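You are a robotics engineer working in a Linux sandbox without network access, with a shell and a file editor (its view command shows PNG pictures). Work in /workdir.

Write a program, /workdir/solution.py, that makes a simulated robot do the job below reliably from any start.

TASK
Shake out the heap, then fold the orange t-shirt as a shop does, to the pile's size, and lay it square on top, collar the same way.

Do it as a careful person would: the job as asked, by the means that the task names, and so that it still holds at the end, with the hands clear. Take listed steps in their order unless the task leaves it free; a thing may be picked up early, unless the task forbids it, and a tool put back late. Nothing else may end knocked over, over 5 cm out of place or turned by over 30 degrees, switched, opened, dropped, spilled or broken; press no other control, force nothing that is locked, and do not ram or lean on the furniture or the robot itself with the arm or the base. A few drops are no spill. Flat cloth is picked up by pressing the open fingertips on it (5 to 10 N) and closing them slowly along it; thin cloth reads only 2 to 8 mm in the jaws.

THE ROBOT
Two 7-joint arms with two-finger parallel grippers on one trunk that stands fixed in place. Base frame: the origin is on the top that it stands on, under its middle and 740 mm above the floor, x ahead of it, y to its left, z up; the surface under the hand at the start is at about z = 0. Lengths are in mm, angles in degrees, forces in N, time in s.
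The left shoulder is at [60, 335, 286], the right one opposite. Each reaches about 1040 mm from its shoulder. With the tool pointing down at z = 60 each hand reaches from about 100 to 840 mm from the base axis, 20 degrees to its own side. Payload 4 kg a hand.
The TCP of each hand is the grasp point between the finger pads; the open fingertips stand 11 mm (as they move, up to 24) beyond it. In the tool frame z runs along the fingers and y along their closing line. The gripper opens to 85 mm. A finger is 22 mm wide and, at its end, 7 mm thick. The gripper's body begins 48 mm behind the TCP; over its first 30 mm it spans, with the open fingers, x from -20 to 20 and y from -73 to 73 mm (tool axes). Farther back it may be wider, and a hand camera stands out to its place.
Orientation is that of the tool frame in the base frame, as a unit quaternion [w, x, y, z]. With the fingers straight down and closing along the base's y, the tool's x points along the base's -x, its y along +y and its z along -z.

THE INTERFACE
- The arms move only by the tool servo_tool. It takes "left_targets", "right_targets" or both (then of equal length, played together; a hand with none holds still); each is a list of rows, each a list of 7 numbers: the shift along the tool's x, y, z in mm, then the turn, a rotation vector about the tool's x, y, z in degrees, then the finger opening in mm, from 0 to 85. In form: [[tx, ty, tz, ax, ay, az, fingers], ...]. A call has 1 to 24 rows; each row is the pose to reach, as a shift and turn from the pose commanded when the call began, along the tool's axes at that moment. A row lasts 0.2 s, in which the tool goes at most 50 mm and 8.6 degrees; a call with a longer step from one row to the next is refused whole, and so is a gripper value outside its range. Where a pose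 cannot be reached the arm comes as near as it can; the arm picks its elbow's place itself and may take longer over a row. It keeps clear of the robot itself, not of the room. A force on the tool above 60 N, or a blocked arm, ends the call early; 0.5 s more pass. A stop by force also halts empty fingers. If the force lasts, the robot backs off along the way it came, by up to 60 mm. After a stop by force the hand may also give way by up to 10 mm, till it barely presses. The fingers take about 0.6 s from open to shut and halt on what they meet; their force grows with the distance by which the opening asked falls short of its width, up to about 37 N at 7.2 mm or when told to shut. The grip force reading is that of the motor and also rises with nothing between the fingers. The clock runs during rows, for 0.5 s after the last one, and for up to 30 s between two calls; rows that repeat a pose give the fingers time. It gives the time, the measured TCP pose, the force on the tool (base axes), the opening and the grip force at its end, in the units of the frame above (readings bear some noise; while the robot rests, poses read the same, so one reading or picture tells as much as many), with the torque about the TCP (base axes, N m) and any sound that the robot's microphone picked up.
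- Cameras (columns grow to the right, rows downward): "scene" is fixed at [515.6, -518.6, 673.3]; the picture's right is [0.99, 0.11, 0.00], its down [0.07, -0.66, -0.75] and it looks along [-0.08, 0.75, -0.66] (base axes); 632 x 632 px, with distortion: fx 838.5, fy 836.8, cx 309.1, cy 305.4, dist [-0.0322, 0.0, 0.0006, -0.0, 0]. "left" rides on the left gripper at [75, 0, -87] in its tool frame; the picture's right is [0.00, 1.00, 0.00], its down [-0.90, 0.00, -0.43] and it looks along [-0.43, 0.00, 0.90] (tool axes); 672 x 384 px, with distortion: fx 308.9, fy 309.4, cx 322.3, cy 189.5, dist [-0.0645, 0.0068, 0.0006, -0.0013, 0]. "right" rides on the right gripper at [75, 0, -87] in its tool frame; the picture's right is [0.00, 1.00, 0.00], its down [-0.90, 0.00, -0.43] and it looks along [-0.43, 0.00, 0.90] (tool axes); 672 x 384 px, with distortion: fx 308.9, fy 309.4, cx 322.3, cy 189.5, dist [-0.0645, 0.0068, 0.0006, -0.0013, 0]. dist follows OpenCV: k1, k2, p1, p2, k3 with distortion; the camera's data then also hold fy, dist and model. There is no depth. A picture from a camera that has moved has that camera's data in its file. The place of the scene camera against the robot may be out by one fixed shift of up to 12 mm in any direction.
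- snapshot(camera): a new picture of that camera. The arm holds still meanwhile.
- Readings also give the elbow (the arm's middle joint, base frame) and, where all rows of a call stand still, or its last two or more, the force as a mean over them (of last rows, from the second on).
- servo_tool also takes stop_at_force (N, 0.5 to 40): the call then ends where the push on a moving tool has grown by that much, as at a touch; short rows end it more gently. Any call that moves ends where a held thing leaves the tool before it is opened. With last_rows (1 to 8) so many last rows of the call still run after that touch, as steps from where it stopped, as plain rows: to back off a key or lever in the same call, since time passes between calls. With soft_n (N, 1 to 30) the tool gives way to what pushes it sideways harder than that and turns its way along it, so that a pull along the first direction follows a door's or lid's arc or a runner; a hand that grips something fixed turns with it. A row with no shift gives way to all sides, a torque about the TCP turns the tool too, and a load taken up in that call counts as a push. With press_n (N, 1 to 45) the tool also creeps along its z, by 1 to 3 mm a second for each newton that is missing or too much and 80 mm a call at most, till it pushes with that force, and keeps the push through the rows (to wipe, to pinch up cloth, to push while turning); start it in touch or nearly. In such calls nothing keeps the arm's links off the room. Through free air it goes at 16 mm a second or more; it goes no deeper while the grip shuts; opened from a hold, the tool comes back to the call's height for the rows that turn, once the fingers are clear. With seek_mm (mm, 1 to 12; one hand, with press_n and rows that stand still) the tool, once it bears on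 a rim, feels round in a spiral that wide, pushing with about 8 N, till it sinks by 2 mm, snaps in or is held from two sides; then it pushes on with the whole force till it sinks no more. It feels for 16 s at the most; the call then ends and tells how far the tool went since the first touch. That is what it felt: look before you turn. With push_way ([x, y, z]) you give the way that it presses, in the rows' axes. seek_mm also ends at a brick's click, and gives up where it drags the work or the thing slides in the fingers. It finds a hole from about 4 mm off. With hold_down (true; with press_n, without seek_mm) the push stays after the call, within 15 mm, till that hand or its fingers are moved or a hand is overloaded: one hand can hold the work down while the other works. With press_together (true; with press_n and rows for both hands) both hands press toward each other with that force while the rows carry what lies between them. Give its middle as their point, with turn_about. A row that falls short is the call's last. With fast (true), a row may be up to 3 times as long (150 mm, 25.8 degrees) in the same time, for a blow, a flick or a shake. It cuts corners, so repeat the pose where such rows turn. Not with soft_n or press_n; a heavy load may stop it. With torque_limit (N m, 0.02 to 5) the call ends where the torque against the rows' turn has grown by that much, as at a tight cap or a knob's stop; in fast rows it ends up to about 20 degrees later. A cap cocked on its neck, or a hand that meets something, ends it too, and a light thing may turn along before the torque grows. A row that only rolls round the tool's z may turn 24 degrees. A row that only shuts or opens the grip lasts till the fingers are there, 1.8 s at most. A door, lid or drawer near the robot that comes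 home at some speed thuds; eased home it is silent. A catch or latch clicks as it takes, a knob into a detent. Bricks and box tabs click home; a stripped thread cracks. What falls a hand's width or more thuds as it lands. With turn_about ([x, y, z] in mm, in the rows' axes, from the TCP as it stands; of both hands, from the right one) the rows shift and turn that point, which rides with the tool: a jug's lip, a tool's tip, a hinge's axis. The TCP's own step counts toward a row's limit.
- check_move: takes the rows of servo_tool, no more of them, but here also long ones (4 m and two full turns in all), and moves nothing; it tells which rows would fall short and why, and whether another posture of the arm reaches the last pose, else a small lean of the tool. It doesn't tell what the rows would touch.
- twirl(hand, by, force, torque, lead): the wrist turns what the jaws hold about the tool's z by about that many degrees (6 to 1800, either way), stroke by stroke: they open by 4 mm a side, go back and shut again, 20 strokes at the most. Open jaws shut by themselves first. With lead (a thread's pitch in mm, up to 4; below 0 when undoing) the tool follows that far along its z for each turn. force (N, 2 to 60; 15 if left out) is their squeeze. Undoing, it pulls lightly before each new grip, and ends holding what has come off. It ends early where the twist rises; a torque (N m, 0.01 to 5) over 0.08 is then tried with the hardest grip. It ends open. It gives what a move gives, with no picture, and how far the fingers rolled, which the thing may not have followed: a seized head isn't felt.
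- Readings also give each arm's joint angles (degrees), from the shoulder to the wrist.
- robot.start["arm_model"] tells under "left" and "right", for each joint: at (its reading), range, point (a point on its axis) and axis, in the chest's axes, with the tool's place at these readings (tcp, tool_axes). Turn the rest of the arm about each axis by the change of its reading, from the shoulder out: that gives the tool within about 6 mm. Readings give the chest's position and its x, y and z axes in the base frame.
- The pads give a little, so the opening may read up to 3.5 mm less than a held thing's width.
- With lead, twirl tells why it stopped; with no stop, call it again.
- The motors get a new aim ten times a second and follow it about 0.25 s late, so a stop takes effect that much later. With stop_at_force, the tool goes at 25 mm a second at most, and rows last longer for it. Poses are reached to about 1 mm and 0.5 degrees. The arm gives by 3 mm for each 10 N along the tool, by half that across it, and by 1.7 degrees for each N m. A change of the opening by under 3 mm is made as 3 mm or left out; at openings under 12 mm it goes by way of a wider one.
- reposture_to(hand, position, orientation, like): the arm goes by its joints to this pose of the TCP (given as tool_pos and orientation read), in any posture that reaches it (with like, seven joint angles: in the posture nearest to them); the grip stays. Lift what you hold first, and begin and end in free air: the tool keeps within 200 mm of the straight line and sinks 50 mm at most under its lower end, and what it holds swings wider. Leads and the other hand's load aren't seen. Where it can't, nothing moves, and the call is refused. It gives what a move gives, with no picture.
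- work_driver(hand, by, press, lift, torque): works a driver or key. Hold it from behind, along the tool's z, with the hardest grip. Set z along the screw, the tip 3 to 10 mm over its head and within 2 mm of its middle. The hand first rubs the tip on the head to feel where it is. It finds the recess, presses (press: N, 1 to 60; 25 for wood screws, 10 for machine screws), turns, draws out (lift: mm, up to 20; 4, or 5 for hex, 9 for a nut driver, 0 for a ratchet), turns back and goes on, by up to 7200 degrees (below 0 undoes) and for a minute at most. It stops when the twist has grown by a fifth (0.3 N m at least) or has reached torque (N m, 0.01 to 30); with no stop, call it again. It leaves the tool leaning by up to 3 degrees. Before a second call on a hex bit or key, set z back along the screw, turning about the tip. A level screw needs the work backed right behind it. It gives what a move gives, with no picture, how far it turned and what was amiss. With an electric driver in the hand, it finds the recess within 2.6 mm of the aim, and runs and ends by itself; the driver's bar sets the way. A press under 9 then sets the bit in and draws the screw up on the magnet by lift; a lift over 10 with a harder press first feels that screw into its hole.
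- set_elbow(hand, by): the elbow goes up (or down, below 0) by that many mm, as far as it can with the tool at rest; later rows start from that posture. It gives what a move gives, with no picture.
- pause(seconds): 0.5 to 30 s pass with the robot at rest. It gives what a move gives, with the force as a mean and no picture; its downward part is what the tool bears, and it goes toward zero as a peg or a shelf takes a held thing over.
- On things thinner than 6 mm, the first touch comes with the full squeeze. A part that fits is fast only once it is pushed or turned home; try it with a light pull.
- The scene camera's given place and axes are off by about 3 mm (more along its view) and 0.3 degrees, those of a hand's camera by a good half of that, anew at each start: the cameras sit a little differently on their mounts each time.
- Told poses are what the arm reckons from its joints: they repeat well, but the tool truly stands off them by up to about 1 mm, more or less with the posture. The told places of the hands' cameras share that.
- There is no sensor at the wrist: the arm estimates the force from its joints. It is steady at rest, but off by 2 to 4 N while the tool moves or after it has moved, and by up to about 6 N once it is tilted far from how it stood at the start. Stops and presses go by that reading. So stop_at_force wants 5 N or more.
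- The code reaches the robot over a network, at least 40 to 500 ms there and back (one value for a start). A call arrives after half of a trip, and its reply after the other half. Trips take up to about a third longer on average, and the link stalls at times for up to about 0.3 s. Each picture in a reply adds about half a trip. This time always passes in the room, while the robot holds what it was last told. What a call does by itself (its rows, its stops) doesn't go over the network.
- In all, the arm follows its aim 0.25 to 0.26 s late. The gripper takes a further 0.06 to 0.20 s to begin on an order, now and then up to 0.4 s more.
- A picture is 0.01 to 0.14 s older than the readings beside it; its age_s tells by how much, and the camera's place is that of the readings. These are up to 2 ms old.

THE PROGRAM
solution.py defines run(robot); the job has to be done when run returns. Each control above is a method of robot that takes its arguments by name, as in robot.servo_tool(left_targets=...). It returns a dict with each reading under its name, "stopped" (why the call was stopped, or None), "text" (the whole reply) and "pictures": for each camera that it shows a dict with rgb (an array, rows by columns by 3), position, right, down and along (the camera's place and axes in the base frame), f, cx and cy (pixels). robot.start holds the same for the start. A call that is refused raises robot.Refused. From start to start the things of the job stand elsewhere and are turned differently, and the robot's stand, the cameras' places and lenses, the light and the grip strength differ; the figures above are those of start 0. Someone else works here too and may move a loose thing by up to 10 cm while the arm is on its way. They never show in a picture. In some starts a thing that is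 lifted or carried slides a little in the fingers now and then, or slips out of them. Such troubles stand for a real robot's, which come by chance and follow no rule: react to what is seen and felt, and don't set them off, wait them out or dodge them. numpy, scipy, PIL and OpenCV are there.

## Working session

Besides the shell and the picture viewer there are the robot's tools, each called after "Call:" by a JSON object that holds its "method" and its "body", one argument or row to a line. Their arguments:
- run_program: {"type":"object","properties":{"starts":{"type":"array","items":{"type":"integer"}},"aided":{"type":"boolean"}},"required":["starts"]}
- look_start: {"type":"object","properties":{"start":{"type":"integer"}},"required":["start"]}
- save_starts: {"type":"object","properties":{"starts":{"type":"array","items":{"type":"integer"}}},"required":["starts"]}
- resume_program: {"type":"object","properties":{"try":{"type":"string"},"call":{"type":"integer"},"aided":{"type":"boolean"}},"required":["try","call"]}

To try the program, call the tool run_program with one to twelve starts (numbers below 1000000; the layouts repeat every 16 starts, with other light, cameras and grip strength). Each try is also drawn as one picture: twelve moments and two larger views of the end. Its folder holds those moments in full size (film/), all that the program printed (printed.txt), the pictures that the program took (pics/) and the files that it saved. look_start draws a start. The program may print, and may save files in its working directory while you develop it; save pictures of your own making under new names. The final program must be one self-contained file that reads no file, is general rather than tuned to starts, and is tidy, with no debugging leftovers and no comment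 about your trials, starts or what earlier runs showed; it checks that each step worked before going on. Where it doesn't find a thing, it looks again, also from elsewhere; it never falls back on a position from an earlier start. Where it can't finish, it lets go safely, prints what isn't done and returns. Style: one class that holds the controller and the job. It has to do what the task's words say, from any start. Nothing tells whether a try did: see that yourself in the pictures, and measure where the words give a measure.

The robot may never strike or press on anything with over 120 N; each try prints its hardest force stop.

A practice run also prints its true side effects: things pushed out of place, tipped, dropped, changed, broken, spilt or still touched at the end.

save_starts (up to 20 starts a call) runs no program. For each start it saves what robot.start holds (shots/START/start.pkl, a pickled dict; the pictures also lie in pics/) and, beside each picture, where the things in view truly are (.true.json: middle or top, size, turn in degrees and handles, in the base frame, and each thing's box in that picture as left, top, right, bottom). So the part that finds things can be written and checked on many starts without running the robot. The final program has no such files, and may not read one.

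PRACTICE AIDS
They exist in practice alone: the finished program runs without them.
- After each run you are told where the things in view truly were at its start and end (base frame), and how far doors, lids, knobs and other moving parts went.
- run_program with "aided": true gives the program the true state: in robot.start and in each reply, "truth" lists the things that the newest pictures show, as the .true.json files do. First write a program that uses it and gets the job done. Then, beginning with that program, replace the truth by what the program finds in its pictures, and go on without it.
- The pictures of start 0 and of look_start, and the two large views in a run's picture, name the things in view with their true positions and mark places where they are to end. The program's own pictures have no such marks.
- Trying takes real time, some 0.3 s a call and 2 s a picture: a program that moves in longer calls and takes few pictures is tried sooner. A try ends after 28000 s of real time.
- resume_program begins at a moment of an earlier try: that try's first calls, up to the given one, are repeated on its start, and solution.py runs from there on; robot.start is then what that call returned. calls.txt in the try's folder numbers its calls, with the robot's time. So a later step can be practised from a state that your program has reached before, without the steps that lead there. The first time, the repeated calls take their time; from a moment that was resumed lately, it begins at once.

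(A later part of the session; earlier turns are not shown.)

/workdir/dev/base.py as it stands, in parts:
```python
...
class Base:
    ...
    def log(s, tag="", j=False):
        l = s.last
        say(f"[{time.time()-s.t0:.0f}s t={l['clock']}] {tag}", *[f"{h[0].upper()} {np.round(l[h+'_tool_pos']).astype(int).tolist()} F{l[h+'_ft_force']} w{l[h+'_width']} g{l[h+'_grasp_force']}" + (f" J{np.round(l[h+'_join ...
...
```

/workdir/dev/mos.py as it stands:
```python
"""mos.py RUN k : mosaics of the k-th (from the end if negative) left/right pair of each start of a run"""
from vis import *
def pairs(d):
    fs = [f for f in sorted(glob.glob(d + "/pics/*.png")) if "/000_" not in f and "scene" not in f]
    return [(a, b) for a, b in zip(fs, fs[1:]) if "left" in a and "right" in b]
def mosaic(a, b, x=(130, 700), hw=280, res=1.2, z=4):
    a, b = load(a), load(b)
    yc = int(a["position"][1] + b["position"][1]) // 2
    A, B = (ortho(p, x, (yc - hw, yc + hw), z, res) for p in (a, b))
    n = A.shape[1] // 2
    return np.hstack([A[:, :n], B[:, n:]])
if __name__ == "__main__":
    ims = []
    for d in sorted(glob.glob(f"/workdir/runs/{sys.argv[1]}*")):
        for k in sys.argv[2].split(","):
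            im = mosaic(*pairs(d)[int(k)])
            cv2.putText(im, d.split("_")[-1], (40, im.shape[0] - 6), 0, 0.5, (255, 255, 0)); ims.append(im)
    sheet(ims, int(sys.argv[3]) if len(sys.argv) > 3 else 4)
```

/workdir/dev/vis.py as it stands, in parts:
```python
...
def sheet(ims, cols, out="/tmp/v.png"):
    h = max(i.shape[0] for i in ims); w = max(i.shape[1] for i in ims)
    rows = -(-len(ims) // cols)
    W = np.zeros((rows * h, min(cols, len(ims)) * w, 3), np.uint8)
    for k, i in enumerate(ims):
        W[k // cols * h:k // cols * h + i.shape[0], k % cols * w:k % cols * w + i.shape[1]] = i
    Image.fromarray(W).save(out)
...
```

Call:
{"method": "run_program", "body": {
  "starts": [0,1,3,4,5,14,15,2,6,11,12,17],
  "aided": true
}}

```text
start 0: the program ran to its end; ended at 140 s after 49 calls; force stops 1, the hardest at 60 N; side effects: none; picture: runs/008_start0/film.png
truly, at the start (base frame, mm): orange t-shirt middle [576.0, -36.0, 32.0], its own corners (two of the hem, then the upper outer ends) [[497.0, -29.0, 1.0], [570.0, -32.0, 1.0], [611.0, -141.0, 1.0], [532.0, 48.0, 1.0]], the middle of its top edge [656.0, -70.0, 5.0], 21% lying open; yellow plug middle [436.0, 276.0, 6.0], turned -179.0 degrees; yellow plug middle [394.0, 276.0, 6.0], turned -1.0 degrees; blue plug middle [361.0, 276.0, 6.0], turned -179.0 degrees; folded orange t-shirt middle [269.0, -360.0, 31.0], turned -57.0 degrees; blue plug middle [319.0, 276.0, 6.0], turned -1.0 degrees; folded orange t-shirt middle [274.0, -355.0, 10.0], turned -60.0 degrees; black plug middle [286.0, 276.0, 6.0], turned -179.0 degrees; yellow lead middle [415.0, 358.0, 3.0]; blue lead middle [340.0, 358.0, 3.0]; red plug middle [211.0, 276.0, 6.0], turned -179.0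 degrees; black lead middle [265.0, 358.0, 3.0]; red plug middle [169.0, 276.0, 6.0], turned -1.0 degrees
truly, at the end (base frame, mm): orange t-shirt middle [298.0, -331.0, 55.0], its own corners (two of the hem, then the upper outer ends) [[247.0, -228.0, 5.0], [359.0, -431.0, 2.0], [333.0, -363.0, 48.0], [298.0, -272.0, 43.0]], the middle of its top edge [390.0, -285.0, 2.0], 28% lying open; yellow plug middle [394.0, 276.0, 6.0], turned -1.0 degrees; yellow plug middle [436.0, 276.0, 6.0], turned -179.0 degrees; blue plug middle [361.0, 276.0, 6.0], turned -179.0 degrees; blue plug middle [319.0, 276.0, 6.0], turned -1.0 degrees; folded orange t-shirt middle [269.0, -360.0, 31.0], turned -57.0 degrees; black plug middle [286.0, 276.0, 6.0], turned -179.0 degrees; black plug middle [244.0, 276.0, 6.0], turned -1.0 degrees; folded orange t-shirt middle [274.0, -355.0, 10.0], turned -60.0 degrees; red plug middle [211.0, 276.0, 6.0], turned -179.0 degrees; yellow lead middle [415.0, 358.0, 3.0]; blue lead middle [340.0, 358.0, 3.0]; red plug middle [169.0, 276.0, 6.0], turned -1.0 degrees; black lead middle [265.0, 358.0, 3.0]

start 1: the program ran to its end; ended at 138 s after 52 calls; force stops 0; side effects: none; picture: runs/008_start1/film.png
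truly, at the start (base frame, mm): orange t-shirt middle [531.0, -15.0, 32.0], its own corners (two of the hem, then the upper outer ends) [[452.0, -10.0, 1.0], [525.0, -11.0, 1.0], [568.0, -120.0, 1.0], [486.0, 68.0, 1.0]], the middle of its top edge [612.0, -48.0, 5.0], 21% lying open; yellow plug middle [436.0, 276.0, 6.0], turned -179.0 degrees; yellow plug middle [394.0, 276.0, 6.0], turned -1.0 degrees; blue plug middle [361.0, 276.0, 6.0], turned -179.0 degrees; blue plug middle [319.0, 276.0, 6.0], turned -1.0 degrees; black plug middle [286.0, 276.0, 6.0], turned -179.0 degrees; yellow lead middle [415.0, 358.0, 3.0]; blue lead middle [340.0, 358.0, 3.0]; black plug middle [244.0, 276.0, 6.0], turned -1.0 degrees; red plug middle [211.0, 276.0, 6.0], turned -179.0 degrees; black lead middle [265.0, 358.0, 3.0]; red plug middle [169.0, 276.0, 6.0], turned -1.0 degrees; folded orange t-shirt middle [360.0, -370.0, 31.0], turned -71.0 degrees; folded orange t-shirt middle [369.0, -360.0, 10.0], turned -73.0 degrees; red lead middle [190.0, 358.0, 3.0]
truly, at the end (base frame, mm): orange t-shirt middle [573.0, 28.0, 17.0], its own corners (two of the hem, then the upper outer ends) [[587.0, 103.0, 8.0], [636.0, -29.0, 7.0], [613.0, -115.0, 9.0], [529.0, 214.0, 9.0]], the middle of its top edge [587.0, 42.0, 22.0], 33% lying open; yellow plug middle [394.0, 276.0, 6.0], turned -1.0 degrees; yellow plug middle [436.0, 276.0, 6.0], turned -179.0 degrees; blue plug middle [361.0, 276.0, 6.0], turned -179.0 degrees; blue plug middle [319.0, 276.0, 6.0], turned -1.0 degrees; folded orange t-shirt middle [360.0, -370.0, 31.0], turned -71.0 degrees; black plug middle [286.0, 276.0, 6.0], turned -179.0 degrees; black plug middle [244.0, 276.0, 6.0], turned -1.0 degrees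; folded orange t-shirt middle [369.0, -360.0, 10.0], turned -73.0 degrees; red plug middle [211.0, 276.0, 6.0], turned -179.0 degrees; yellow lead middle [415.0, 358.0, 3.0]; blue lead middle [340.0, 358.0, 3.0]; red plug middle [169.0, 276.0, 6.0], turned -1.0 degrees

start 3: the program crashed; ended at 118 s after 43 calls; force stops 1, the hardest at 60 N; side effects: none; picture: runs/008_start3/film.png
truly, at the start (base frame, mm): orange t-shirt middle [562.0, -39.0, 32.0], its own corners (two of the hem, then the upper outer ends) [[483.0, -28.0, 1.0], [556.0, -35.0, 1.0], [590.0, -146.0, 1.0], [523.0, 47.0, 1.0]], the middle of its top edge [640.0, -78.0, 5.0], 21% lying open; yellow plug middle [394.0, 276.0, 6.0], turned -1.0 degrees; yellow plug middle [436.0, 276.0, 6.0], turned -179.0 degrees; blue plug middle [361.0, 276.0, 6.0], turned -179.0 degrees; blue plug middle [319.0, 276.0, 6.0], turned -1.0 degrees; black plug middle [286.0, 276.0, 6.0], turned -179.0 degrees; yellow lead middle [415.0, 358.0, 3.0]; blue lead middle [340.0, 358.0, 3.0]; black plug middle [244.0, 276.0, 6.0], turned -1.0 degrees; black lead middle [265.0, 358.0, 3.0]; red plug middle [211.0, 276.0, 6.0], turned -179.0 degrees; red plug middle [169.0, 276.0, 6.0], turned -1.0 degrees; red lead middle [190.0, 358.0, 3.0]; folded orange t-shirt middle [427.0, -438.0, 31.0], turned -86.0 degrees; folded orange t-shirt middle [439.0, -431.0, 10.0], turned -88.0 degrees
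truly, at the end (base frame, mm): orange t-shirt middle [613.0, 17.0, 17.0], its own corners (two of the hem, then the upper outer ends) [[672.0, 87.0, 5.0], [623.0, -28.0, 8.0], [682.0, 30.0, 6.0], [665.0, 35.0, 20.0]], the middle of its top edge [609.0, 7.0, 23.0], 26% lying open; yellow plug middle [436.0, 276.0, 6.0], turned -179.0 degrees; yellow lead middle [415.0, 358.0, 3.0]
Traceback (most recent call last):
  File "solution.py", line 239, in run
    o, a, W = body(pts, 50, 190); A = axes(a); q = (pts - o) @ A.T; Ln = -q[:, 0].min()
              ~~~~^^^^^^^^^^^^^^
  File "solution.py", line 136, in body
    e = np.array([[f(q[np.abs(q[:, 0] - t) < 3, 1]) for f in (np.max, np.min)] for t in s])
                   ~^^^^^^^^^^^^^^^^^^^^^^^^^^^^^^^
ValueError: zero-size array to reduction operation maximum which has no identity

start 4: the program crashed; ended at 119 s after 42 calls; force stops 0; side effects: none; picture: runs/008_start4/film.png
truly, at the start (base frame, mm): orange t-shirt middle [557.0, -21.0, 32.0], its own corners (two of the hem, then the upper outer ends) [[478.0, -21.0, 1.0], [551.0, -17.0, 1.0], [602.0, -122.0, 1.0], [506.0, 59.0, 1.0]], the middle of its top edge [640.0, -48.0, 5.0], 21% lying open; yellow plug middle [436.0, 276.0, 6.0], turned -179.0 degrees; yellow plug middle [394.0, 276.0, 6.0], turned -1.0 degrees; blue plug middle [361.0, 276.0, 6.0], turned -179.0 degrees; blue plug middle [319.0, 276.0, 6.0], turned -1.0 degrees; black plug middle [286.0, 276.0, 6.0], turned -179.0 degrees; yellow lead middle [415.0, 358.0, 3.0]; blue lead middle [340.0, 358.0, 3.0]; black plug middle [244.0, 276.0, 6.0], turned -1.0 degrees; red plug middle [211.0, 276.0, 6.0], turned -179.0 degrees; black lead middle [265.0,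 358.0, 3.0]; red plug middle [169.0, 276.0, 6.0], turned -1.0 degrees; red lead middle [190.0, 358.0, 3.0]; folded orange t-shirt middle [298.0, -408.0, 31.0], turned -95.0 degrees
truly, at the end (base frame, mm): orange t-shirt middle [567.0, 10.0, 15.0], its own corners (two of the hem, then the upper outer ends) [[635.0, 53.0, 4.0], [618.0, -69.0, 5.0], [583.0, -172.0, 4.0], [580.0, 189.0, 9.0]], the middle of its top edge [596.0, 7.0, 27.0], 38% lying open
Traceback (most recent call last):
  File "solution.py", line 239, in run
    o, a, W = body(pts, 50, 190); A = axes(a); q = (pts - o) @ A.T; Ln = -q[:, 0].min()
              ~~~~^^^^^^^^^^^^^^
  File "solution.py", line 136, in body
    e = np.array([[f(q[np.abs(q[:, 0] - t) < 3, 1]) for f in (np.max, np.min)] for t in s])
                   ~^^^^^^^^^^^^^^^^^^^^^^^^^^^^^^^
ValueError: zero-size array to reduction operation maximum which has no identity

start 5: the program crashed; ended at 109 s after 38 calls; force stops 0; side effects: none; picture: runs/008_start5/film.png
truly, at the start (base frame, mm): orange t-shirt middle [561.0, 62.0, 32.0], its own corners (two of the hem, then the upper outer ends) [[481.0, 55.0, 1.0], [554.0, 66.0, 1.0], [614.0, -35.0, 1.0], [503.0, 137.0, 1.0]], the middle of its top edge [645.0, 43.0, 5.0], 21% lying open; blue plug middle [319.0, 276.0, 6.0], turned -1.0 degrees; blue plug middle [361.0, 276.0, 6.0], turned -179.0 degrees; black plug middle [286.0, 276.0, 6.0], turned -179.0 degrees; yellow plug middle [394.0, 276.0, 6.0], turned -1.0 degrees; black plug middle [244.0, 276.0, 6.0], turned -1.0 degrees; yellow plug middle [436.0, 276.0, 6.0], turned -179.0 degrees; folded orange t-shirt middle [435.0, -417.0, 31.0], turned -105.0 degrees; red plug middle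 [211.0, 276.0, 6.0], turned -179.0 degrees; folded orange t-shirt middle [444.0, -417.0, 10.0], turned -107.0 degrees; blue lead middle [340.0, 358.0, 3.0]; red plug middle [169.0, 276.0, 6.0], turned -1.0 degrees; black lead middle [265.0, 358.0, 3.0]; yellow lead middle [415.0, 358.0, 3.0]; red lead middle [190.0, 358.0, 3.0]
truly, at the end (base frame, mm): orange t-shirt middle [603.0, 12.0, 16.0], its own corners (two of the hem, then the upper outer ends) [[623.0, 101.0, 13.0], [612.0, -94.0, 15.0], [662.0, -24.0, 13.0], [618.0, 49.0, 9.0]], the middle of its top edge [605.0, 2.0, 31.0], 30% lying open
Traceback (most recent call last):
  File "solution.py", line 239, in run
    o, a, W = body(pts, 50, 190); A = axes(a); q = (pts - o) @ A.T; Ln = -q[:, 0].min()
              ~~~~^^^^^^^^^^^^^^
  File "solution.py", line 136, in body
    e = np.array([[f(q[np.abs(q[:, 0] - t) < 3, 1]) for f in (np.max, np.min)] for t in s])
                   ~^^^^^^^^^^^^^^^^^^^^^^^^^^^^^^^
ValueError: zero-size array to reduction operation maximum which has no identity

start 14: the program ran to its end; ended at 121 s after 52 calls; force stops 0; side effects: none; picture: runs/008_start14/film.png
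truly, at the start (base frame, mm): orange t-shirt middle [513.0, -9.0, 32.0], its own corners (two of the hem, then the upper outer ends) [[434.0, -1.0, 1.0], [507.0, -5.0, 1.0], [546.0, -115.0, 1.0], [471.0, 76.0, 1.0]], the middle of its top edge [593.0, -45.0, 5.0], 21% lying open; yellow plug middle [436.0, 276.0, 6.0], turned -179.0 degrees; yellow plug middle [394.0, 276.0, 6.0], turned -1.0 degrees; blue plug middle [361.0, 276.0, 6.0], turned -179.0 degrees; blue plug middle [319.0, 276.0, 6.0], turned -1.0 degrees; black plug middle [286.0, 276.0, 6.0], turned -179.0 degrees; folded orange t-shirt middle [368.0, -376.0, 31.0], turned -105.0 degrees; yellow lead middle [415.0, 358.0, 3.0]; black plug middle [244.0, 276.0, 6.0], turned -1.0 degrees; folded orange t-shirt middle [378.0, -375.0, 10.0], turned -107.0 degrees; blue lead middle [340.0, 358.0, 3.0]; red plug middle [211.0, 276.0, 6.0], turned -179.0 degrees; black lead middle [265.0, 358.0, 3.0]; red plug middle [169.0, 276.0, 6.0], turned -1.0 degrees
truly, at the end (base frame, mm): orange t-shirt middle [465.0, -444.0, 35.0], its own corners (two of the hem, then the upper outer ends) [[546.0, -353.0, 2.0], [469.0, -424.0, 47.0], [407.0, -562.0, 8.0], [526.0, -276.0, 6.0]], the middle of its top edge [534.0, -512.0, 2.0], 33% lying open; yellow plug middle [436.0, 276.0, 6.0], turned -179.0 degrees; blue plug middle [361.0, 276.0, 6.0], turned -179.0 degrees; blue plug middle [319.0, 276.0, 6.0], turned -1.0 degrees; folded orange t-shirt middle [368.0, -376.0, 31.0], turned -105.0 degrees; black plug middle [286.0, 276.0, 6.0], turned -179.0 degrees; black plug middle [244.0, 276.0, 6.0], turned -1.0 degrees; folded orange t-shirt middle [378.0, -375.0, 10.0], turned -107.0 degrees; red plug middle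 [211.0, 276.0, 6.0], turned -179.0 degrees; yellow lead middle [415.0, 358.0, 3.0]; blue lead middle [340.0, 358.0, 3.0]; red plug middle [169.0, 276.0, 6.0], turned -1.0 degrees

start 15: the program crashed; ended at 88 s after 34 calls; force stops 0; side effects: none; picture: runs/008_start15/film.png
truly, at the start (base frame, mm): orange t-shirt middle [545.0, 68.0, 32.0], its own corners (two of the hem, then the upper outer ends) [[473.0, 34.0, 1.0], [538.0, 68.0, 1.0], [628.0, -6.0, 1.0], [466.0, 119.0, 1.0]], the middle of its top edge [632.0, 78.0, 5.0], 21% lying open; yellow plug middle [436.0, 276.0, 6.0], turned -179.0 degrees; yellow plug middle [394.0, 276.0, 6.0], turned -1.0 degrees; blue plug middle [361.0, 276.0, 6.0], turned -179.0 degrees; blue plug middle [319.0, 276.0, 6.0], turned -1.0 degrees; black plug middle [286.0, 276.0, 6.0], turned -179.0 degrees; yellow lead middle [415.0, 358.0, 3.0]; blue lead middle [340.0, 358.0, 3.0]; black plug middle [244.0, 276.0, 6.0], turned -1.0 degrees; folded orange t-shirt middle [384.0, -376.0, 31.0], turned -118.0 degrees; folded orange t-shirt middle [393.0, -373.0, 10.0], turned -121.0 degrees; red plug middle [211.0, 276.0, 6.0], turned -179.0 degrees; black lead middle [265.0, 358.0, 3.0]; red plug middle [169.0, 276.0, 6.0], turned -1.0 degrees; red lead middle [190.0, 358.0, 3.0]
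truly, at the end (base frame, mm): orange t-shirt middle [437.0, 18.0, 10.0], its own corners (two of the hem, then the upper outer ends) [[646.0, 42.0, 26.0], [604.0, -21.0, 22.0], [343.0, 24.0, 47.0], [374.0, 34.0, 28.0]], the middle of its top edge [239.0, 8.0, 2.0], 53% lying open; yellow plug middle [436.0, 276.0, 6.0], turned -179.0 degrees; yellow plug middle [394.0, 276.0, 6.0], turned -1.0 degrees; yellow lead middle [415.0, 358.0, 3.0]; blue plug middle [361.0, 276.0, 6.0], turned -179.0 degrees; folded orange t-shirt middle [393.0, -373.0, 10.0], turned -121.0 degrees; folded orange t-shirt middle [384.0, -376.0, 31.0], turned -118.0 degrees
Traceback (most recent call last):
  File "solution.py", line 216, in run
    o, a, W = body(pts, 30, 360); A = axes(a); q = (pts - o) @ A.T; Ln = -q[:, 0].min()
              ~~~~^^^^^^^^^^^^^^
  File "solution.py", line 136, in body
    e = np.array([[f(q[np.abs(q[:, 0] - t) < 3, 1]) for f in (np.max, np.min)] for t in s])
                   ~^^^^^^^^^^^^^^^^^^^^^^^^^^^^^^^
ValueError: zero-size array to reduction operation maximum which has no identity

start 2: the program crashed; ended at 80 s after 34 calls; force stops 0; side effects: none; picture: runs/008_start2/film.png
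truly, at the start (base frame, mm): orange t-shirt middle [597.0, 95.0, 32.0], its own corners (two of the hem, then the upper outer ends) [[520.0, 117.0, 1.0], [592.0, 100.0, 1.0], [611.0, -15.0, 1.0], [570.0, 186.0, 1.0]], the middle of its top edge [669.0, 46.0, 5.0], 21% lying open; yellow plug middle [444.0, 326.0, 6.0], turned -1.0 degrees; yellow plug middle [486.0, 326.0, 6.0], turned -179.0 degrees; blue plug middle [411.0, 326.0, 6.0], turned -179.0 degrees; blue plug middle [369.0, 326.0, 6.0], turned -1.0 degrees; yellow lead middle [465.0, 408.0, 3.0]; black plug middle [336.0, 326.0, 6.0], turned -179.0 degrees; blue lead middle [390.0, 408.0, 3.0]; black plug middle [294.0, 326.0, 6.0], turned -1.0 degrees; folded orange t-shirt middle [346.0, -325.0, 31.0], turned -81.0 degrees; black lead middle [315.0, 408.0, 3.0]; red plug middle [261.0, 326.0, 6.0], turned -179.0 degrees; folded orange t-shirt middle [357.0, -314.0, 10.0], turned -84.0 degrees; red plug middle [219.0, 326.0, 6.0], turned -1.0 degrees; red lead middle [240.0, 408.0, 3.0]
truly, at the end (base frame, mm): orange t-shirt middle [480.0, 48.0, 10.0], its own corners (two of the hem, then the upper outer ends) [[603.0, 100.0, 35.0], [605.0, 42.0, 40.0], [430.0, -161.0, 16.0], [439.0, 214.0, 1.0]], the middle of its top edge [284.0, 44.0, 5.0], 64% lying open; yellow plug middle [486.0, 326.0, 6.0], turned -179.0 degrees; yellow plug middle [444.0, 326.0, 6.0], turned -1.0 degrees; blue plug middle [411.0, 326.0, 6.0], turned -179.0 degrees; yellow lead middle [465.0, 408.0, 3.0]; blue plug middle [369.0, 326.0, 6.0], turned -1.0 degrees; blue lead middle [390.0, 408.0, 3.0]; black plug middle [336.0, 326.0, 6.0], turned -179.0 degrees; black plug middle [294.0, 326.0, 6.0], turned -1.0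 degrees; black lead middle [315.0, 408.0, 3.0]; red plug middle [261.0, 326.0, 6.0], turned -179.0 degrees; red lead middle [240.0, 408.0, 3.0]
Traceback (most recent call last):
  File "solution.py", line 216, in run
    o, a, W = body(pts, 30, 360); A = axes(a); q = (pts - o) @ A.T; Ln = -q[:, 0].min()
              ~~~~^^^^^^^^^^^^^^
  File "solution.py", line 136, in body
    e = np.array([[f(q[np.abs(q[:, 0] - t) < 3, 1]) for f in (np.max, np.min)] for t in s])
                   ~^^^^^^^^^^^^^^^^^^^^^^^^^^^^^^^
ValueError: zero-size array to reduction operation maximum which has no identity

start 6: the program ran to its end; ended at 143 s after 52 calls; force stops 0; side effects: none; picture: runs/008_start6/film.png
truly, at the start (base frame, mm): orange t-shirt middle [513.0, -63.0, 32.0], its own corners (two of the hem, then the upper outer ends) [[439.0, -92.0, 1.0], [506.0, -62.0, 1.0], [590.0, -142.0, 1.0], [437.0, -7.0, 1.0]], the middle of its top edge [600.0, -59.0, 5.0], 21% lying open; yellow plug middle [436.0, 226.0, 6.0], turned -179.0 degrees; yellow plug middle [394.0, 226.0, 6.0], turned -1.0 degrees; blue plug middle [361.0, 226.0, 6.0], turned -179.0 degrees; blue plug middle [319.0, 226.0, 6.0], turned -1.0 degrees; black plug middle [286.0, 226.0, 6.0], turned -179.0 degrees; yellow lead middle [415.0, 308.0, 3.0]; blue lead middle [340.0, 308.0, 3.0]; folded orange t-shirt middle [288.0, -421.0, 31.0], turned -65.0 degrees; black plug middle [244.0, 226.0, 6.0], turned -1.0 degrees; folded orange t-shirt middle [295.0, -415.0, 10.0], turned -68.0 degrees; red plug middle [211.0, 226.0, 6.0], turned -179.0 degrees; black lead middle [265.0, 308.0, 3.0]; red plug middle [169.0, 226.0, 6.0], turned -1.0 degrees
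truly, at the end (base frame, mm): orange t-shirt middle [293.0, -432.0, 54.0], its own corners (two of the hem, then the upper outer ends) [[343.0, -285.0, 46.0], [353.0, -444.0, 54.0], [307.0, -501.0, 51.0], [228.0, -357.0, 49.0]], the middle of its top edge [411.0, -410.0, 40.0], 32% lying open; yellow plug middle [394.0, 226.0, 6.0], turned -1.0 degrees; yellow plug middle [436.0, 226.0, 6.0], turned -179.0 degrees; blue plug middle [361.0, 226.0, 6.0], turned -179.0 degrees; blue plug middle [319.0, 226.0, 6.0], turned -1.0 degrees; black plug middle [286.0, 226.0, 6.0], turned -179.0 degrees; black plug middle [244.0, 226.0, 6.0], turned -1.0 degrees; folded orange t-shirt middle [288.0, -421.0, 31.0], turned -65.0 degrees; yellow lead middle [415.0, 308.0, 3.0]; blue lead middle [340.0, 308.0, 3.0]; red plug middle [211.0, 226.0, 6.0], turned -179.0 degrees; folded orange t-shirt middle [295.0, -415.0, 10.0], turned -68.0 degrees; black lead middle [265.0, 308.0, 3.0]; red plug middle [169.0, 226.0, 6.0], turned -1.0 degrees; red lead middle [190.0, 308.0, 3.0]

start 11: the program crashed; ended at 81 s after 34 calls; force stops 0; side effects: none; picture: runs/008_start11/film.png
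truly, at the start (base frame, mm): orange t-shirt middle [603.0, -19.0, 32.0], its own corners (two of the hem, then the upper outer ends) [[531.0, -52.0, 1.0], [596.0, -18.0, 1.0], [686.0, -93.0, 1.0], [524.0, 33.0, 1.0]], the middle of its top edge [690.0, -10.0, 5.0], 20% lying open; blue plug middle [411.0, 226.0, 6.0], turned -179.0 degrees; yellow plug middle [444.0, 226.0, 6.0], turned -1.0 degrees; blue plug middle [369.0, 226.0, 6.0], turned -1.0 degrees; yellow plug middle [486.0, 226.0, 6.0], turned -179.0 degrees; black plug middle [336.0, 226.0, 6.0], turned -179.0 degrees; black plug middle [294.0, 226.0, 6.0], turned -1.0 degrees; blue lead middle [390.0, 308.0, 3.0]; yellow lead middle [465.0, 308.0, 3.0]; red plug middle [261.0, 226.0, 6.0], turned -179.0 degrees; black lead middle [315.0, 308.0, 3.0]; red lead middle [240.0, 308.0, 3.0]; folded orange t-shirt middle [463.0, -404.0, 31.0], turned -95.0 degrees; folded orange t-shirt middle [473.0, -406.0, 10.0], turned -98.0 degrees
truly, at the end (base frame, mm): orange t-shirt middle [457.0, -50.0, 7.0], its own corners (two of the hem, then the upper outer ends) [[672.0, 2.0, 18.0], [660.0, -84.0, 25.0], [370.0, -258.0, 8.0], [402.0, 126.0, 9.0]], the middle of its top edge [255.0, -49.0, 2.0], 72% lying open; blue plug middle [411.0, 226.0, 6.0], turned -179.0 degrees; yellow lead middle [465.0, 308.0, 3.0]; blue plug middle [369.0, 226.0, 6.0], turned -1.0 degrees; blue lead middle [390.0, 308.0, 3.0]; black plug middle [336.0, 226.0, 6.0], turned -179.0 degrees; black plug middle [294.0, 226.0, 6.0], turned -1.0 degrees; folded orange t-shirt middle [473.0, -406.0, 10.0], turned -98.0 degrees; folded orange t-shirt middle [463.0, -404.0, 31.0], turned -95.0 degrees; black lead middle [315.0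, 308.0, 3.0]; red plug middle [261.0, 226.0, 6.0], turned -179.0 degrees; red plug middle [219.0, 226.0, 6.0], turned -1.0 degrees; red lead middle [240.0, 308.0, 3.0]
Traceback (most recent call last):
  File "solution.py", line 216, in run
    o, a, W = body(pts, 30, 360); A = axes(a); q = (pts - o) @ A.T; Ln = -q[:, 0].min()
              ~~~~^^^^^^^^^^^^^^
  File "solution.py", line 136, in body
    e = np.array([[f(q[np.abs(q[:, 0] - t) < 3, 1]) for f in (np.max, np.min)] for t in s])
                   ~^^^^^^^^^^^^^^^^^^^^^^^^^^^^^^^
ValueError: zero-size array to reduction operation maximum which has no identity

start 12: the program crashed; ended at 95 s after 38 calls; force stops 0; side effects: none; picture: runs/008_start12/film.png
truly, at the start (base frame, mm): orange t-shirt middle [536.0, -18.0, 32.0], its own corners (two of the hem, then the upper outer ends) [[458.0, -32.0, 1.0], [529.0, -16.0, 1.0], [597.0, -111.0, 1.0], [472.0, 52.0, 1.0]], the middle of its top edge [622.0, -31.0, 5.0], 21% lying open; yellow plug middle [436.0, 226.0, 6.0], turned -179.0 degrees; yellow plug middle [394.0, 226.0, 6.0], turned -1.0 degrees; blue plug middle [361.0, 226.0, 6.0], turned -179.0 degrees; blue plug middle [319.0, 226.0, 6.0], turned -1.0 degrees; black plug middle [286.0, 226.0, 6.0], turned -179.0 degrees; yellow lead middle [415.0, 308.0, 3.0]; blue lead middle [340.0, 308.0, 3.0]; black plug middle [244.0, 226.0, 6.0], turned -1.0 degrees; folded orange t-shirt middle [342.0, -460.0, 31.0], turned -100.0 degrees; red plug middle [211.0, 226.0, 6.0], turned -179.0 degrees; black lead middle [265.0, 308.0, 3.0]; folded orange t-shirt middle [352.0, -463.0, 10.0], turned -103.0 degrees; red plug middle [169.0, 226.0, 6.0], turned -1.0 degrees
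truly, at the end (base frame, mm): orange t-shirt middle [622.0, -38.0, 17.0], its own corners (two of the hem, then the upper outer ends) [[615.0, 41.0, 16.0], [588.0, -153.0, 32.0], [690.0, -58.0, 11.0], [699.0, -19.0, 14.0]], the middle of its top edge [606.0, -32.0, 20.0], 29% lying open
Traceback (most recent call last):
  File "solution.py", line 239, in run
    o, a, W = body(pts, 50, 190); A = axes(a); q = (pts - o) @ A.T; Ln = -q[:, 0].min()
              ~~~~^^^^^^^^^^^^^^
  File "solution.py", line 136, in body
    e = np.array([[f(q[np.abs(q[:, 0] - t) < 3, 1]) for f in (np.max, np.min)] for t in s])
                   ~^^^^^^^^^^^^^^^^^^^^^^^^^^^^^^^
ValueError: zero-size array to reduction operation maximum which has no identity

start 17: the program crashed; ended at 83 s after 34 calls; force stops 0; side effects: none; picture: runs/008_start17/film.png
truly, at the start (base frame, mm): orange t-shirt middle [531.0, -15.0, 32.0], its own corners (two of the hem, then the upper outer ends) [[452.0, -10.0, 1.0], [525.0, -11.0, 1.0], [568.0, -119.0, 1.0], [486.0, 68.0, 1.0]], the middle of its top edge [612.0, -47.0, 5.0], 21% lying open; yellow plug middle [436.0, 276.0, 6.0], turned -179.0 degrees; yellow plug middle [394.0, 276.0, 6.0], turned -1.0 degrees; blue plug middle [361.0, 276.0, 6.0], turned -179.0 degrees; blue plug middle [319.0, 276.0, 6.0], turned -1.0 degrees; black plug middle [286.0, 276.0, 6.0], turned -179.0 degrees; yellow lead middle [415.0, 358.0, 3.0]; folded orange t-shirt middle [360.0, -370.0, 31.0], turned -71.0 degrees; blue lead middle [340.0, 358.0, 3.0]; black plug middle [244.0, 276.0, 6.0], turned -1.0 degrees; folded orange t-shirt middle [369.0, -360.0, 10.0], turned -73.0 degrees; red plug middle [211.0, 276.0,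 6.0], turned -179.0 degrees; black lead middle [265.0, 358.0, 3.0]; red plug middle [169.0, 276.0, 6.0], turned -1.0 degrees; red lead middle [190.0, 358.0, 3.0]
truly, at the end (base frame, mm): orange t-shirt middle [458.0, -10.0, 9.0], its own corners (two of the hem, then the upper outer ends) [[615.0, 28.0, 32.0], [611.0, -5.0, 9.0], [378.0, -206.0, 15.0], [418.0, 132.0, 13.0]], the middle of its top edge [255.0, -8.0, 7.0], 65% lying open; yellow plug middle [436.0, 276.0, 6.0], turned -179.0 degrees; yellow plug middle [394.0, 276.0, 6.0], turned -1.0 degrees; yellow lead middle [415.0, 358.0, 3.0]; blue plug middle [361.0, 276.0, 6.0], turned -179.0 degrees; black lead middle [265.0, 358.0, 3.0]; folded orange t-shirt middle [369.0, -360.0, 10.0], turned -73.0 degrees; folded orange t-shirt middle [360.0, -370.0, 31.0], turned -71.0 degrees
Traceback (most recent call last):
  File "solution.py", line 216, in run
    o, a, W = body(pts, 30, 360); A = axes(a); q = (pts - o) @ A.T; Ln = -q[:, 0].min()
              ~~~~^^^^^^^^^^^^^^
  File "solution.py", line 136, in body
    e = np.array([[f(q[np.abs(q[:, 0] - t) < 3, 1]) for f in (np.max, np.min)] for t in s])
                   ~^^^^^^^^^^^^^^^^^^^^^^^^^^^^^^^
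ValueError: zero-size array to reduction operation maximum which has no identity
```

```bash
cd /workdir; cat > dev/stops.sh <<'EOF'
grep -H STOP /workdir/runs/$1*/log.txt | sed -E 's/F\[[^]]*\] //g; s/hand out of reach, approached as far as the arm can//g; s/.workdir.runs.//; s/.log.txt//; s/\(1 is at the shoulder\)//g; s/; the commanded pose is now the measured one//' | cut -c1-330
EOF
bash dev/stops.sh 008
```

```text
008_start0:[1011s t=108.3] STOP L [628, 77, 128] w3.1 g3.5 J[6, 55, -27, 59, 10, 69, 84] R [631, -65, 132] w2.5 g30.8 J[8, 55, -25, 57, 8, 70, 84] stopped in row 17 (right hand): the arm was blocked (forearm on something outside)
008_start0:[1022s t=110.2] STOP L [630, 76, 157] w30.4 g0.0 J[6, 53, -27, 58, 9, 72, 84] R [627, -66, 151] w30.4 g0.0 J[8, 54, -26, 56, 8, 73, 84] stopped in row 3 (right hand): the force on the tool passed its limit at 60 N (the readings are from after the stop)
008_start0:[1025s t=111.4] STOP L [628, 78, 158] w44.3 g0.1 J[6, 53, -27, 58, 9, 72, 84] R [621, -68, 151] w43.7 g0.1 J[8, 54, -26, 56, 8, 74, 84] stopped in row 2 (right hand): the arm was blocked (forearm on something outside)
008_start0:[1190s t=134.5] STOP L [238, -279, 174] w5.3 g36.5 J[92, 57, 46, 49, -30, 86, -93] R [325, -423, 165] w6.8 g7.8 J[-18, 7, 9, 131, -11, 40, 68]  left : row 17 (row 17: the arm would meet the other arm; short by 9.0 mm and 1.0 degrees)
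008_start1:[998s t=110.3] STOP L [608, 124, 125] w2.3 g17.6 J[22, 47, 16, 72, -27, 66, 106] R [620, -64, 133] w3.1 g20.0 J[30, 53, 26, 60, -34, 76, 113] stopped in row 13 (right hand): the arm was blocked (forearm on something outside)
008_start1:[1032s t=123.3] STOP L [547, 192, 254] w51.1 g0.1 J[29, 30, 26, 79, -18, 75, 70] R [495, 118, 259] w51.1 g0.1 J[47, 44, 6, 50, -7, 84, -88]  right : row 7 (row 7: the arm would meet the other arm; short by 10.0 mm and 4.0 degrees)
008_start1:[1034s t=124.4] STOP L [547, 191, 253] w46.0 g0.1 J[28, 30, 26, 78, -18, 75, 71] R [496, 118, 259] w46.4 g0.0 J[47, 44, 6, 50, -7, 83, -88] stopped in row 1 (left hand): the arm was blocked (hand on the other arm) left : row 1 (row 1: the arm would meet the other arm; short by 30.0 mm and 1.0 degrees) right : row 1 (r
008_start1:[1039s t=129.7] STOP L [551, 196, 151] w0.0 g21.5 J[21, 36, 12, 87, -11, 59, 64] R [493, 140, 153] w0.0 g21.0 J[51, 51, 10, 56, -8, 72, -101]  left : row 4 (row 4: the arm would meet the other arm; short by 11.0 mm and 0.0 degrees) right : row 4 (row 4: the arm would meet the other arm; short by 11.0 mm and 1.0 degree
008_start1:[1047s t=132.4] STOP L [549, 183, 154] w0.0 g20.6 J[23, 35, 12, 88, -10, 58, 61] R [495, 109, 162] w0.0 g21.2 J[49, 47, 8, 62, -7, 69, -94]  left : row 1 (row 1: the arm would meet the other arm; short by 25.0 mm and 5.0 degrees)
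008_start11:[716s t=55.3] STOP L [459, 6, 60] w2.5 g42.9 J[37, 55, -19, 74, 30, 73, 115] R [460, -191, 26] w2.2 g42.9 J[-6, 47, -38, 110, 45, 39, 120]  left : row 5 (row 5: the arm would meet the other arm; short by 6.0 mm and 1.0 degrees)
008_start11:[725s t=56.3] STOP L [459, 6, 59] w2.5 g42.8 J[37, 55, -19, 74, 30, 72, 115] R [460, -191, 26] w2.2 g42.8 J[-6, 47, -38, 110, 45, 39, 120]  right : row 1 (row 1: the arm would meet the other arm; short by 26.0 mm and 4.0 degrees)
008_start11:[915s t=76.8] STOP L [625, 148, 133] w29.5 g0.0 J[-8, 62, -65, 66, 55, 81, 130] R [626, -68, 57] w26.3 g0.1 J[25, 73, -37, 38, 53, 95, 131]  right : row 9 (row 9: the arm would meet the other arm; short by 26.0 mm and 0.0 degrees)
008_start11:[933s t=80.4] STOP L [625, 147, 164] w29.5 g0.0 J[-7, 60, -66, 64, 53, 84, 132] R [626, -68, 92] w30.2 g0.2 J[20, 84, -93, 36, 104, 117, 127]  right : row 1 (row 1: the arm would meet the other arm; short by 34.0 mm and 0.0 degrees)
008_start12:[793s t=69.3] STOP L [400, 172, 134] w29.5 g0.0 J[18, 23, -8, 114, 5, 43, 157] R [387, -17, 92] w1.6 g35.7 J[50, 44, -1, 85, 12, 67, 116]  right : row 15 (row 15: the arm would meet the other arm; short by 33.0 mm and 3.0 degrees)
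008_start12:[830s t=72.8] STOP L [400, 172, 164] w29.5 g0.1 J[18, 20, -9, 112, 4, 48, 158] R [387, -16, 133] w28.8 g0.1 J[20, 59, -66, 82, 52, 93, 84]  right : row 1 (row 1: the arm would meet the other arm; short by 10.0 mm and 0.0 degrees)
008_start12:[931s t=89.2] STOP L [652, 43, 112] w4.0 g32.2 J[25, 55, -4, 55, 5, 67, 154] R [646, -135, 105] w4.0 g27.6 J[-5, 67, -65, 61, 58, 82, 128] stopped in row 14 (right hand): the arm was blocked (forearm on something outside)
008_start14:[1034s t=115.7] STOP L [492, -281, 249] w2.7 g42.9 J[60, 68, 44, 2, -33, 99, -41] R [431, -512, 249] w4.1 g42.9 J[34, 22, 84, 113, -36, 56, 50]  left : row 13 (row 13: joint 4 at its end ; short by 8.0 mm and 0.0 degrees)
008_start14:[1045s t=117.1] STOP L [491, -280, 256] w39.6 g0.0 J[60, 67, 44, 2, -33, 100, -41] R [431, -513, 267] w40.0 g0.0 J[36, 20, 86, 110, -33, 59, 47]  left : row 2 (row 2: joint 4 at its end ; short by 11.0 mm and 0.0 degrees)
008_start15:[863s t=65.1] STOP L [358, 203, 134] w29.2 g0.0 J[4, 19, -24, 123, 12, 40, 145] R [339, 17, 73] w4.4 g11.1 J[46, 49, -21, 85, 26, 70, 102]  right : row 11 (row 11: the arm would meet the other arm; short by 11.0 mm and 1.0 degrees)
008_start15:[895s t=68.6] STOP L [361, 203, 140] w29.2 g0.0 J[-24, 34, -68, 122, 43, 52, 112] R [340, 17, 73] w4.4 g11.1 J[46, 49, -21, 85, 26, 70, 102] stopped in row 1 (left hand): the arm was blocked (upper arm on something outside)
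008_start15:[1015s t=84.0] STOP L [608, 198, 134] w30.0 g0.1 J[-13, 56, -58, 74, 47, 74, 136] R [603, -18, 54] w26.4 g0.1 J[36, 72, -13, 34, 31, 92, 134]  right : row 8 (row 8: the arm would meet the other arm; short by 7.0 mm and 0.0 degrees)
008_start15:[1019s t=87.2] STOP L [608, 198, 164] w30.0 g0.1 J[-13, 54, -59, 72, 45, 78, 138] R [603, -17, 100] w30.4 g0.0 J[28, 77, -61, 30, 74, 108, 127]  right : row 1 (row 1: the arm would meet the other arm; short by 23.0 mm and 0.0 degrees)
008_start17:[691s t=60.2] STOP L [430, 54, 59] w2.4 g32.6 J[35, 49, -19, 87, 29, 65, 113] R [434, -142, 26] w4.8 g3.8 J[8, 43, -28, 112, 35, 34, 123]  left : row 5 (row 5: the arm would meet the other arm; short by 6.0 mm and 1.0 degrees)
008_start17:[701s t=61.0] STOP L [429, 54, 58] w2.4 g32.7 J[35, 49, -19, 87, 29, 65, 113] R [434, -142, 26] w4.8 g4.0 J[8, 43, -28, 112, 35, 34, 123]  right : row 1 (row 1: the arm would meet the other arm; short by 25.0 mm and 4.0 degrees)
008_start17:[860s t=80.6] STOP L [592, 197, 134] w29.2 g0.0 J[-16, 58, -65, 78, 52, 76, 129] R [597, -20, 74] w26.4 g0.1 J[29, 74, -42, 36, 56, 99, 128]  right : row 9 (row 9: the arm would meet the other arm; short by 9.0 mm and 0.0 degrees)
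008_start17:[865s t=82.0] STOP L [592, 197, 164] w29.2 g0.0 J[-16, 56, -66, 76, 50, 79, 130] R [598, -19, 81] w30.4 g0.1 J[30, 73, -42, 35, 56, 100, 129]  right : row 1 (row 1: the arm would meet the other arm; short by 53.0 mm and 0.0 degrees)
008_start2:[681s t=56.9] STOP L [444, 111, 58] w3.6 g7.7 J[24, 48, -25, 93, 36, 63, 111] R [449, -87, 26] w4.4 g10.6 J[22, 44, -15, 104, 18, 35, 134]  left : row 5 (row 5: the arm would meet the other arm; short by 8.0 mm and 2.0 degrees)
008_start2:[692s t=57.7] STOP L [444, 111, 58] w3.6 g8.0 J[24, 48, -25, 94, 36, 62, 111] R [449, -86, 26] w4.4 g10.8 J[22, 44, -15, 103, 18, 36, 134]  right : row 1 (row 1: the arm would meet the other arm; short by 21.0 mm and 4.0 degrees)
008_start2:[875s t=77.9] STOP L [609, 248, 133] w29.2 g0.1 J[-20, 58, -64, 76, 52, 76, 136] R [611, 26, 78] w26.4 g0.1 J[41, 84, -44, 2, 64, 110, 142]  right : row 9 (row 9: joint 4 at its end ; short by 9.0 mm and 0.0 degrees)
008_start2:[881s t=79.9] STOP L [609, 248, 164] w29.2 g0.2 J[-20, 56, -65, 74, 50, 80, 137] R [610, 26, 101] w30.4 g0.1 J[42, 83, -44, 1, 64, 112, 144]  right : row 1 (row 1: joint 4 at its end ; short by 33.0 mm and 0.0 degrees)
008_start3:[634s t=48.0] STOP L [620, 144, 48] w4.5 g8.3 J[33, 55, 29, 74, -28, 59, 46] R [620, -127, 48] w2.8 g3.2 J[28, 54, 15, 71, -15, 57, 35] stopped in row 22 (left hand): the force on the tool passed its limit at 60 N (the readings are from after the stop)
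008_start3:[1080s t=117.0] STOP L [640, 93, 94] w41.5 g0.0 J[14, 58, -21, 56, 19, 71, 152] R [644, -83, 140] w41.5 g0.1 J[11, 57, -32, 52, 28, 78, 139] stopped in row 2 (left hand): the arm was blocked (forearm on something outside)
008_start5:[995s t=102.7] STOP L [636, 99, 142] w2.7 g21.0 J[29, 50, 30, 65, -38, 72, 113] R [632, -72, 160] w3.7 g19.9 J[28, 53, 27, 56, -35, 80, 110] stopped in row 13 (right hand): the arm was blocked (forearm on something outside)
008_start6:[851s t=69.5] STOP L [383, 162, 134] w28.3 g0.1 J[7, 24, -27, 116, 16, 43, 141] R [348, -21, 82] w4.3 g3.6 J[29, 53, -46, 90, 43, 77, 87]  right : row 13 (row 13: the arm would meet the other arm; short by 21.0 mm and 2.0 degrees)
008_start6:[887s t=71.7] STOP L [383, 160, 138] w28.3 g0.0 J[-13, 34, -60, 115, 39, 52, 117] R [349, -21, 82] w4.3 g3.6 J[29, 53, -46, 90, 43, 76, 87] stopped in row 1 (left hand): the arm was blocked (upper arm on something outside)
008_start6:[1087s t=108.0] STOP L [627, 38, 111] w2.4 g30.0 J[25, 56, 11, 55, -23, 73, 102] R [637, -124, 125] w2.9 g23.6 J[0, 52, -31, 66, 15, 63, 82] stopped in row 17 (left hand): the arm was blocked (forearm on something outside)
008_start6:[1108s t=112.3] STOP L [610, 38, 166] w30.4 g0.0 J[26, 51, 10, 55, -22, 79, 100] R [634, -123, 178] w30.0 g0.0 J[0, 49, -32, 63, 14, 69, 82] stopped in row 3 (left hand): the arm was blocked
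```

```bash
cd /workdir/dev && python3 - <<'EOF'
from mos import *
S=[0, 1, 3, 4, 5, 14, 15, 2, 6, 11, 12, 17]
for g in range(2):
    ims=[]
    for k in (1,2,3,4):
        for s in S[g*6:g*6+6]:
            pr=pairs(f'/workdir/runs/008_start{s}')
            im=mosaic(*pr[k],x=(170,710),hw=250,res=1.55) if k<len(pr) else np.zeros((10,10,3),np.uint8)
            cv2.putText(im,str(s),(40,im.shape[0]-6),0,0.5,(255,255,0)); ims.append(im)
    sheet(ims if g==0 else ims[:18],6,f'/tmp/v{g}.png')
EOF
```

```text
(no output)
```

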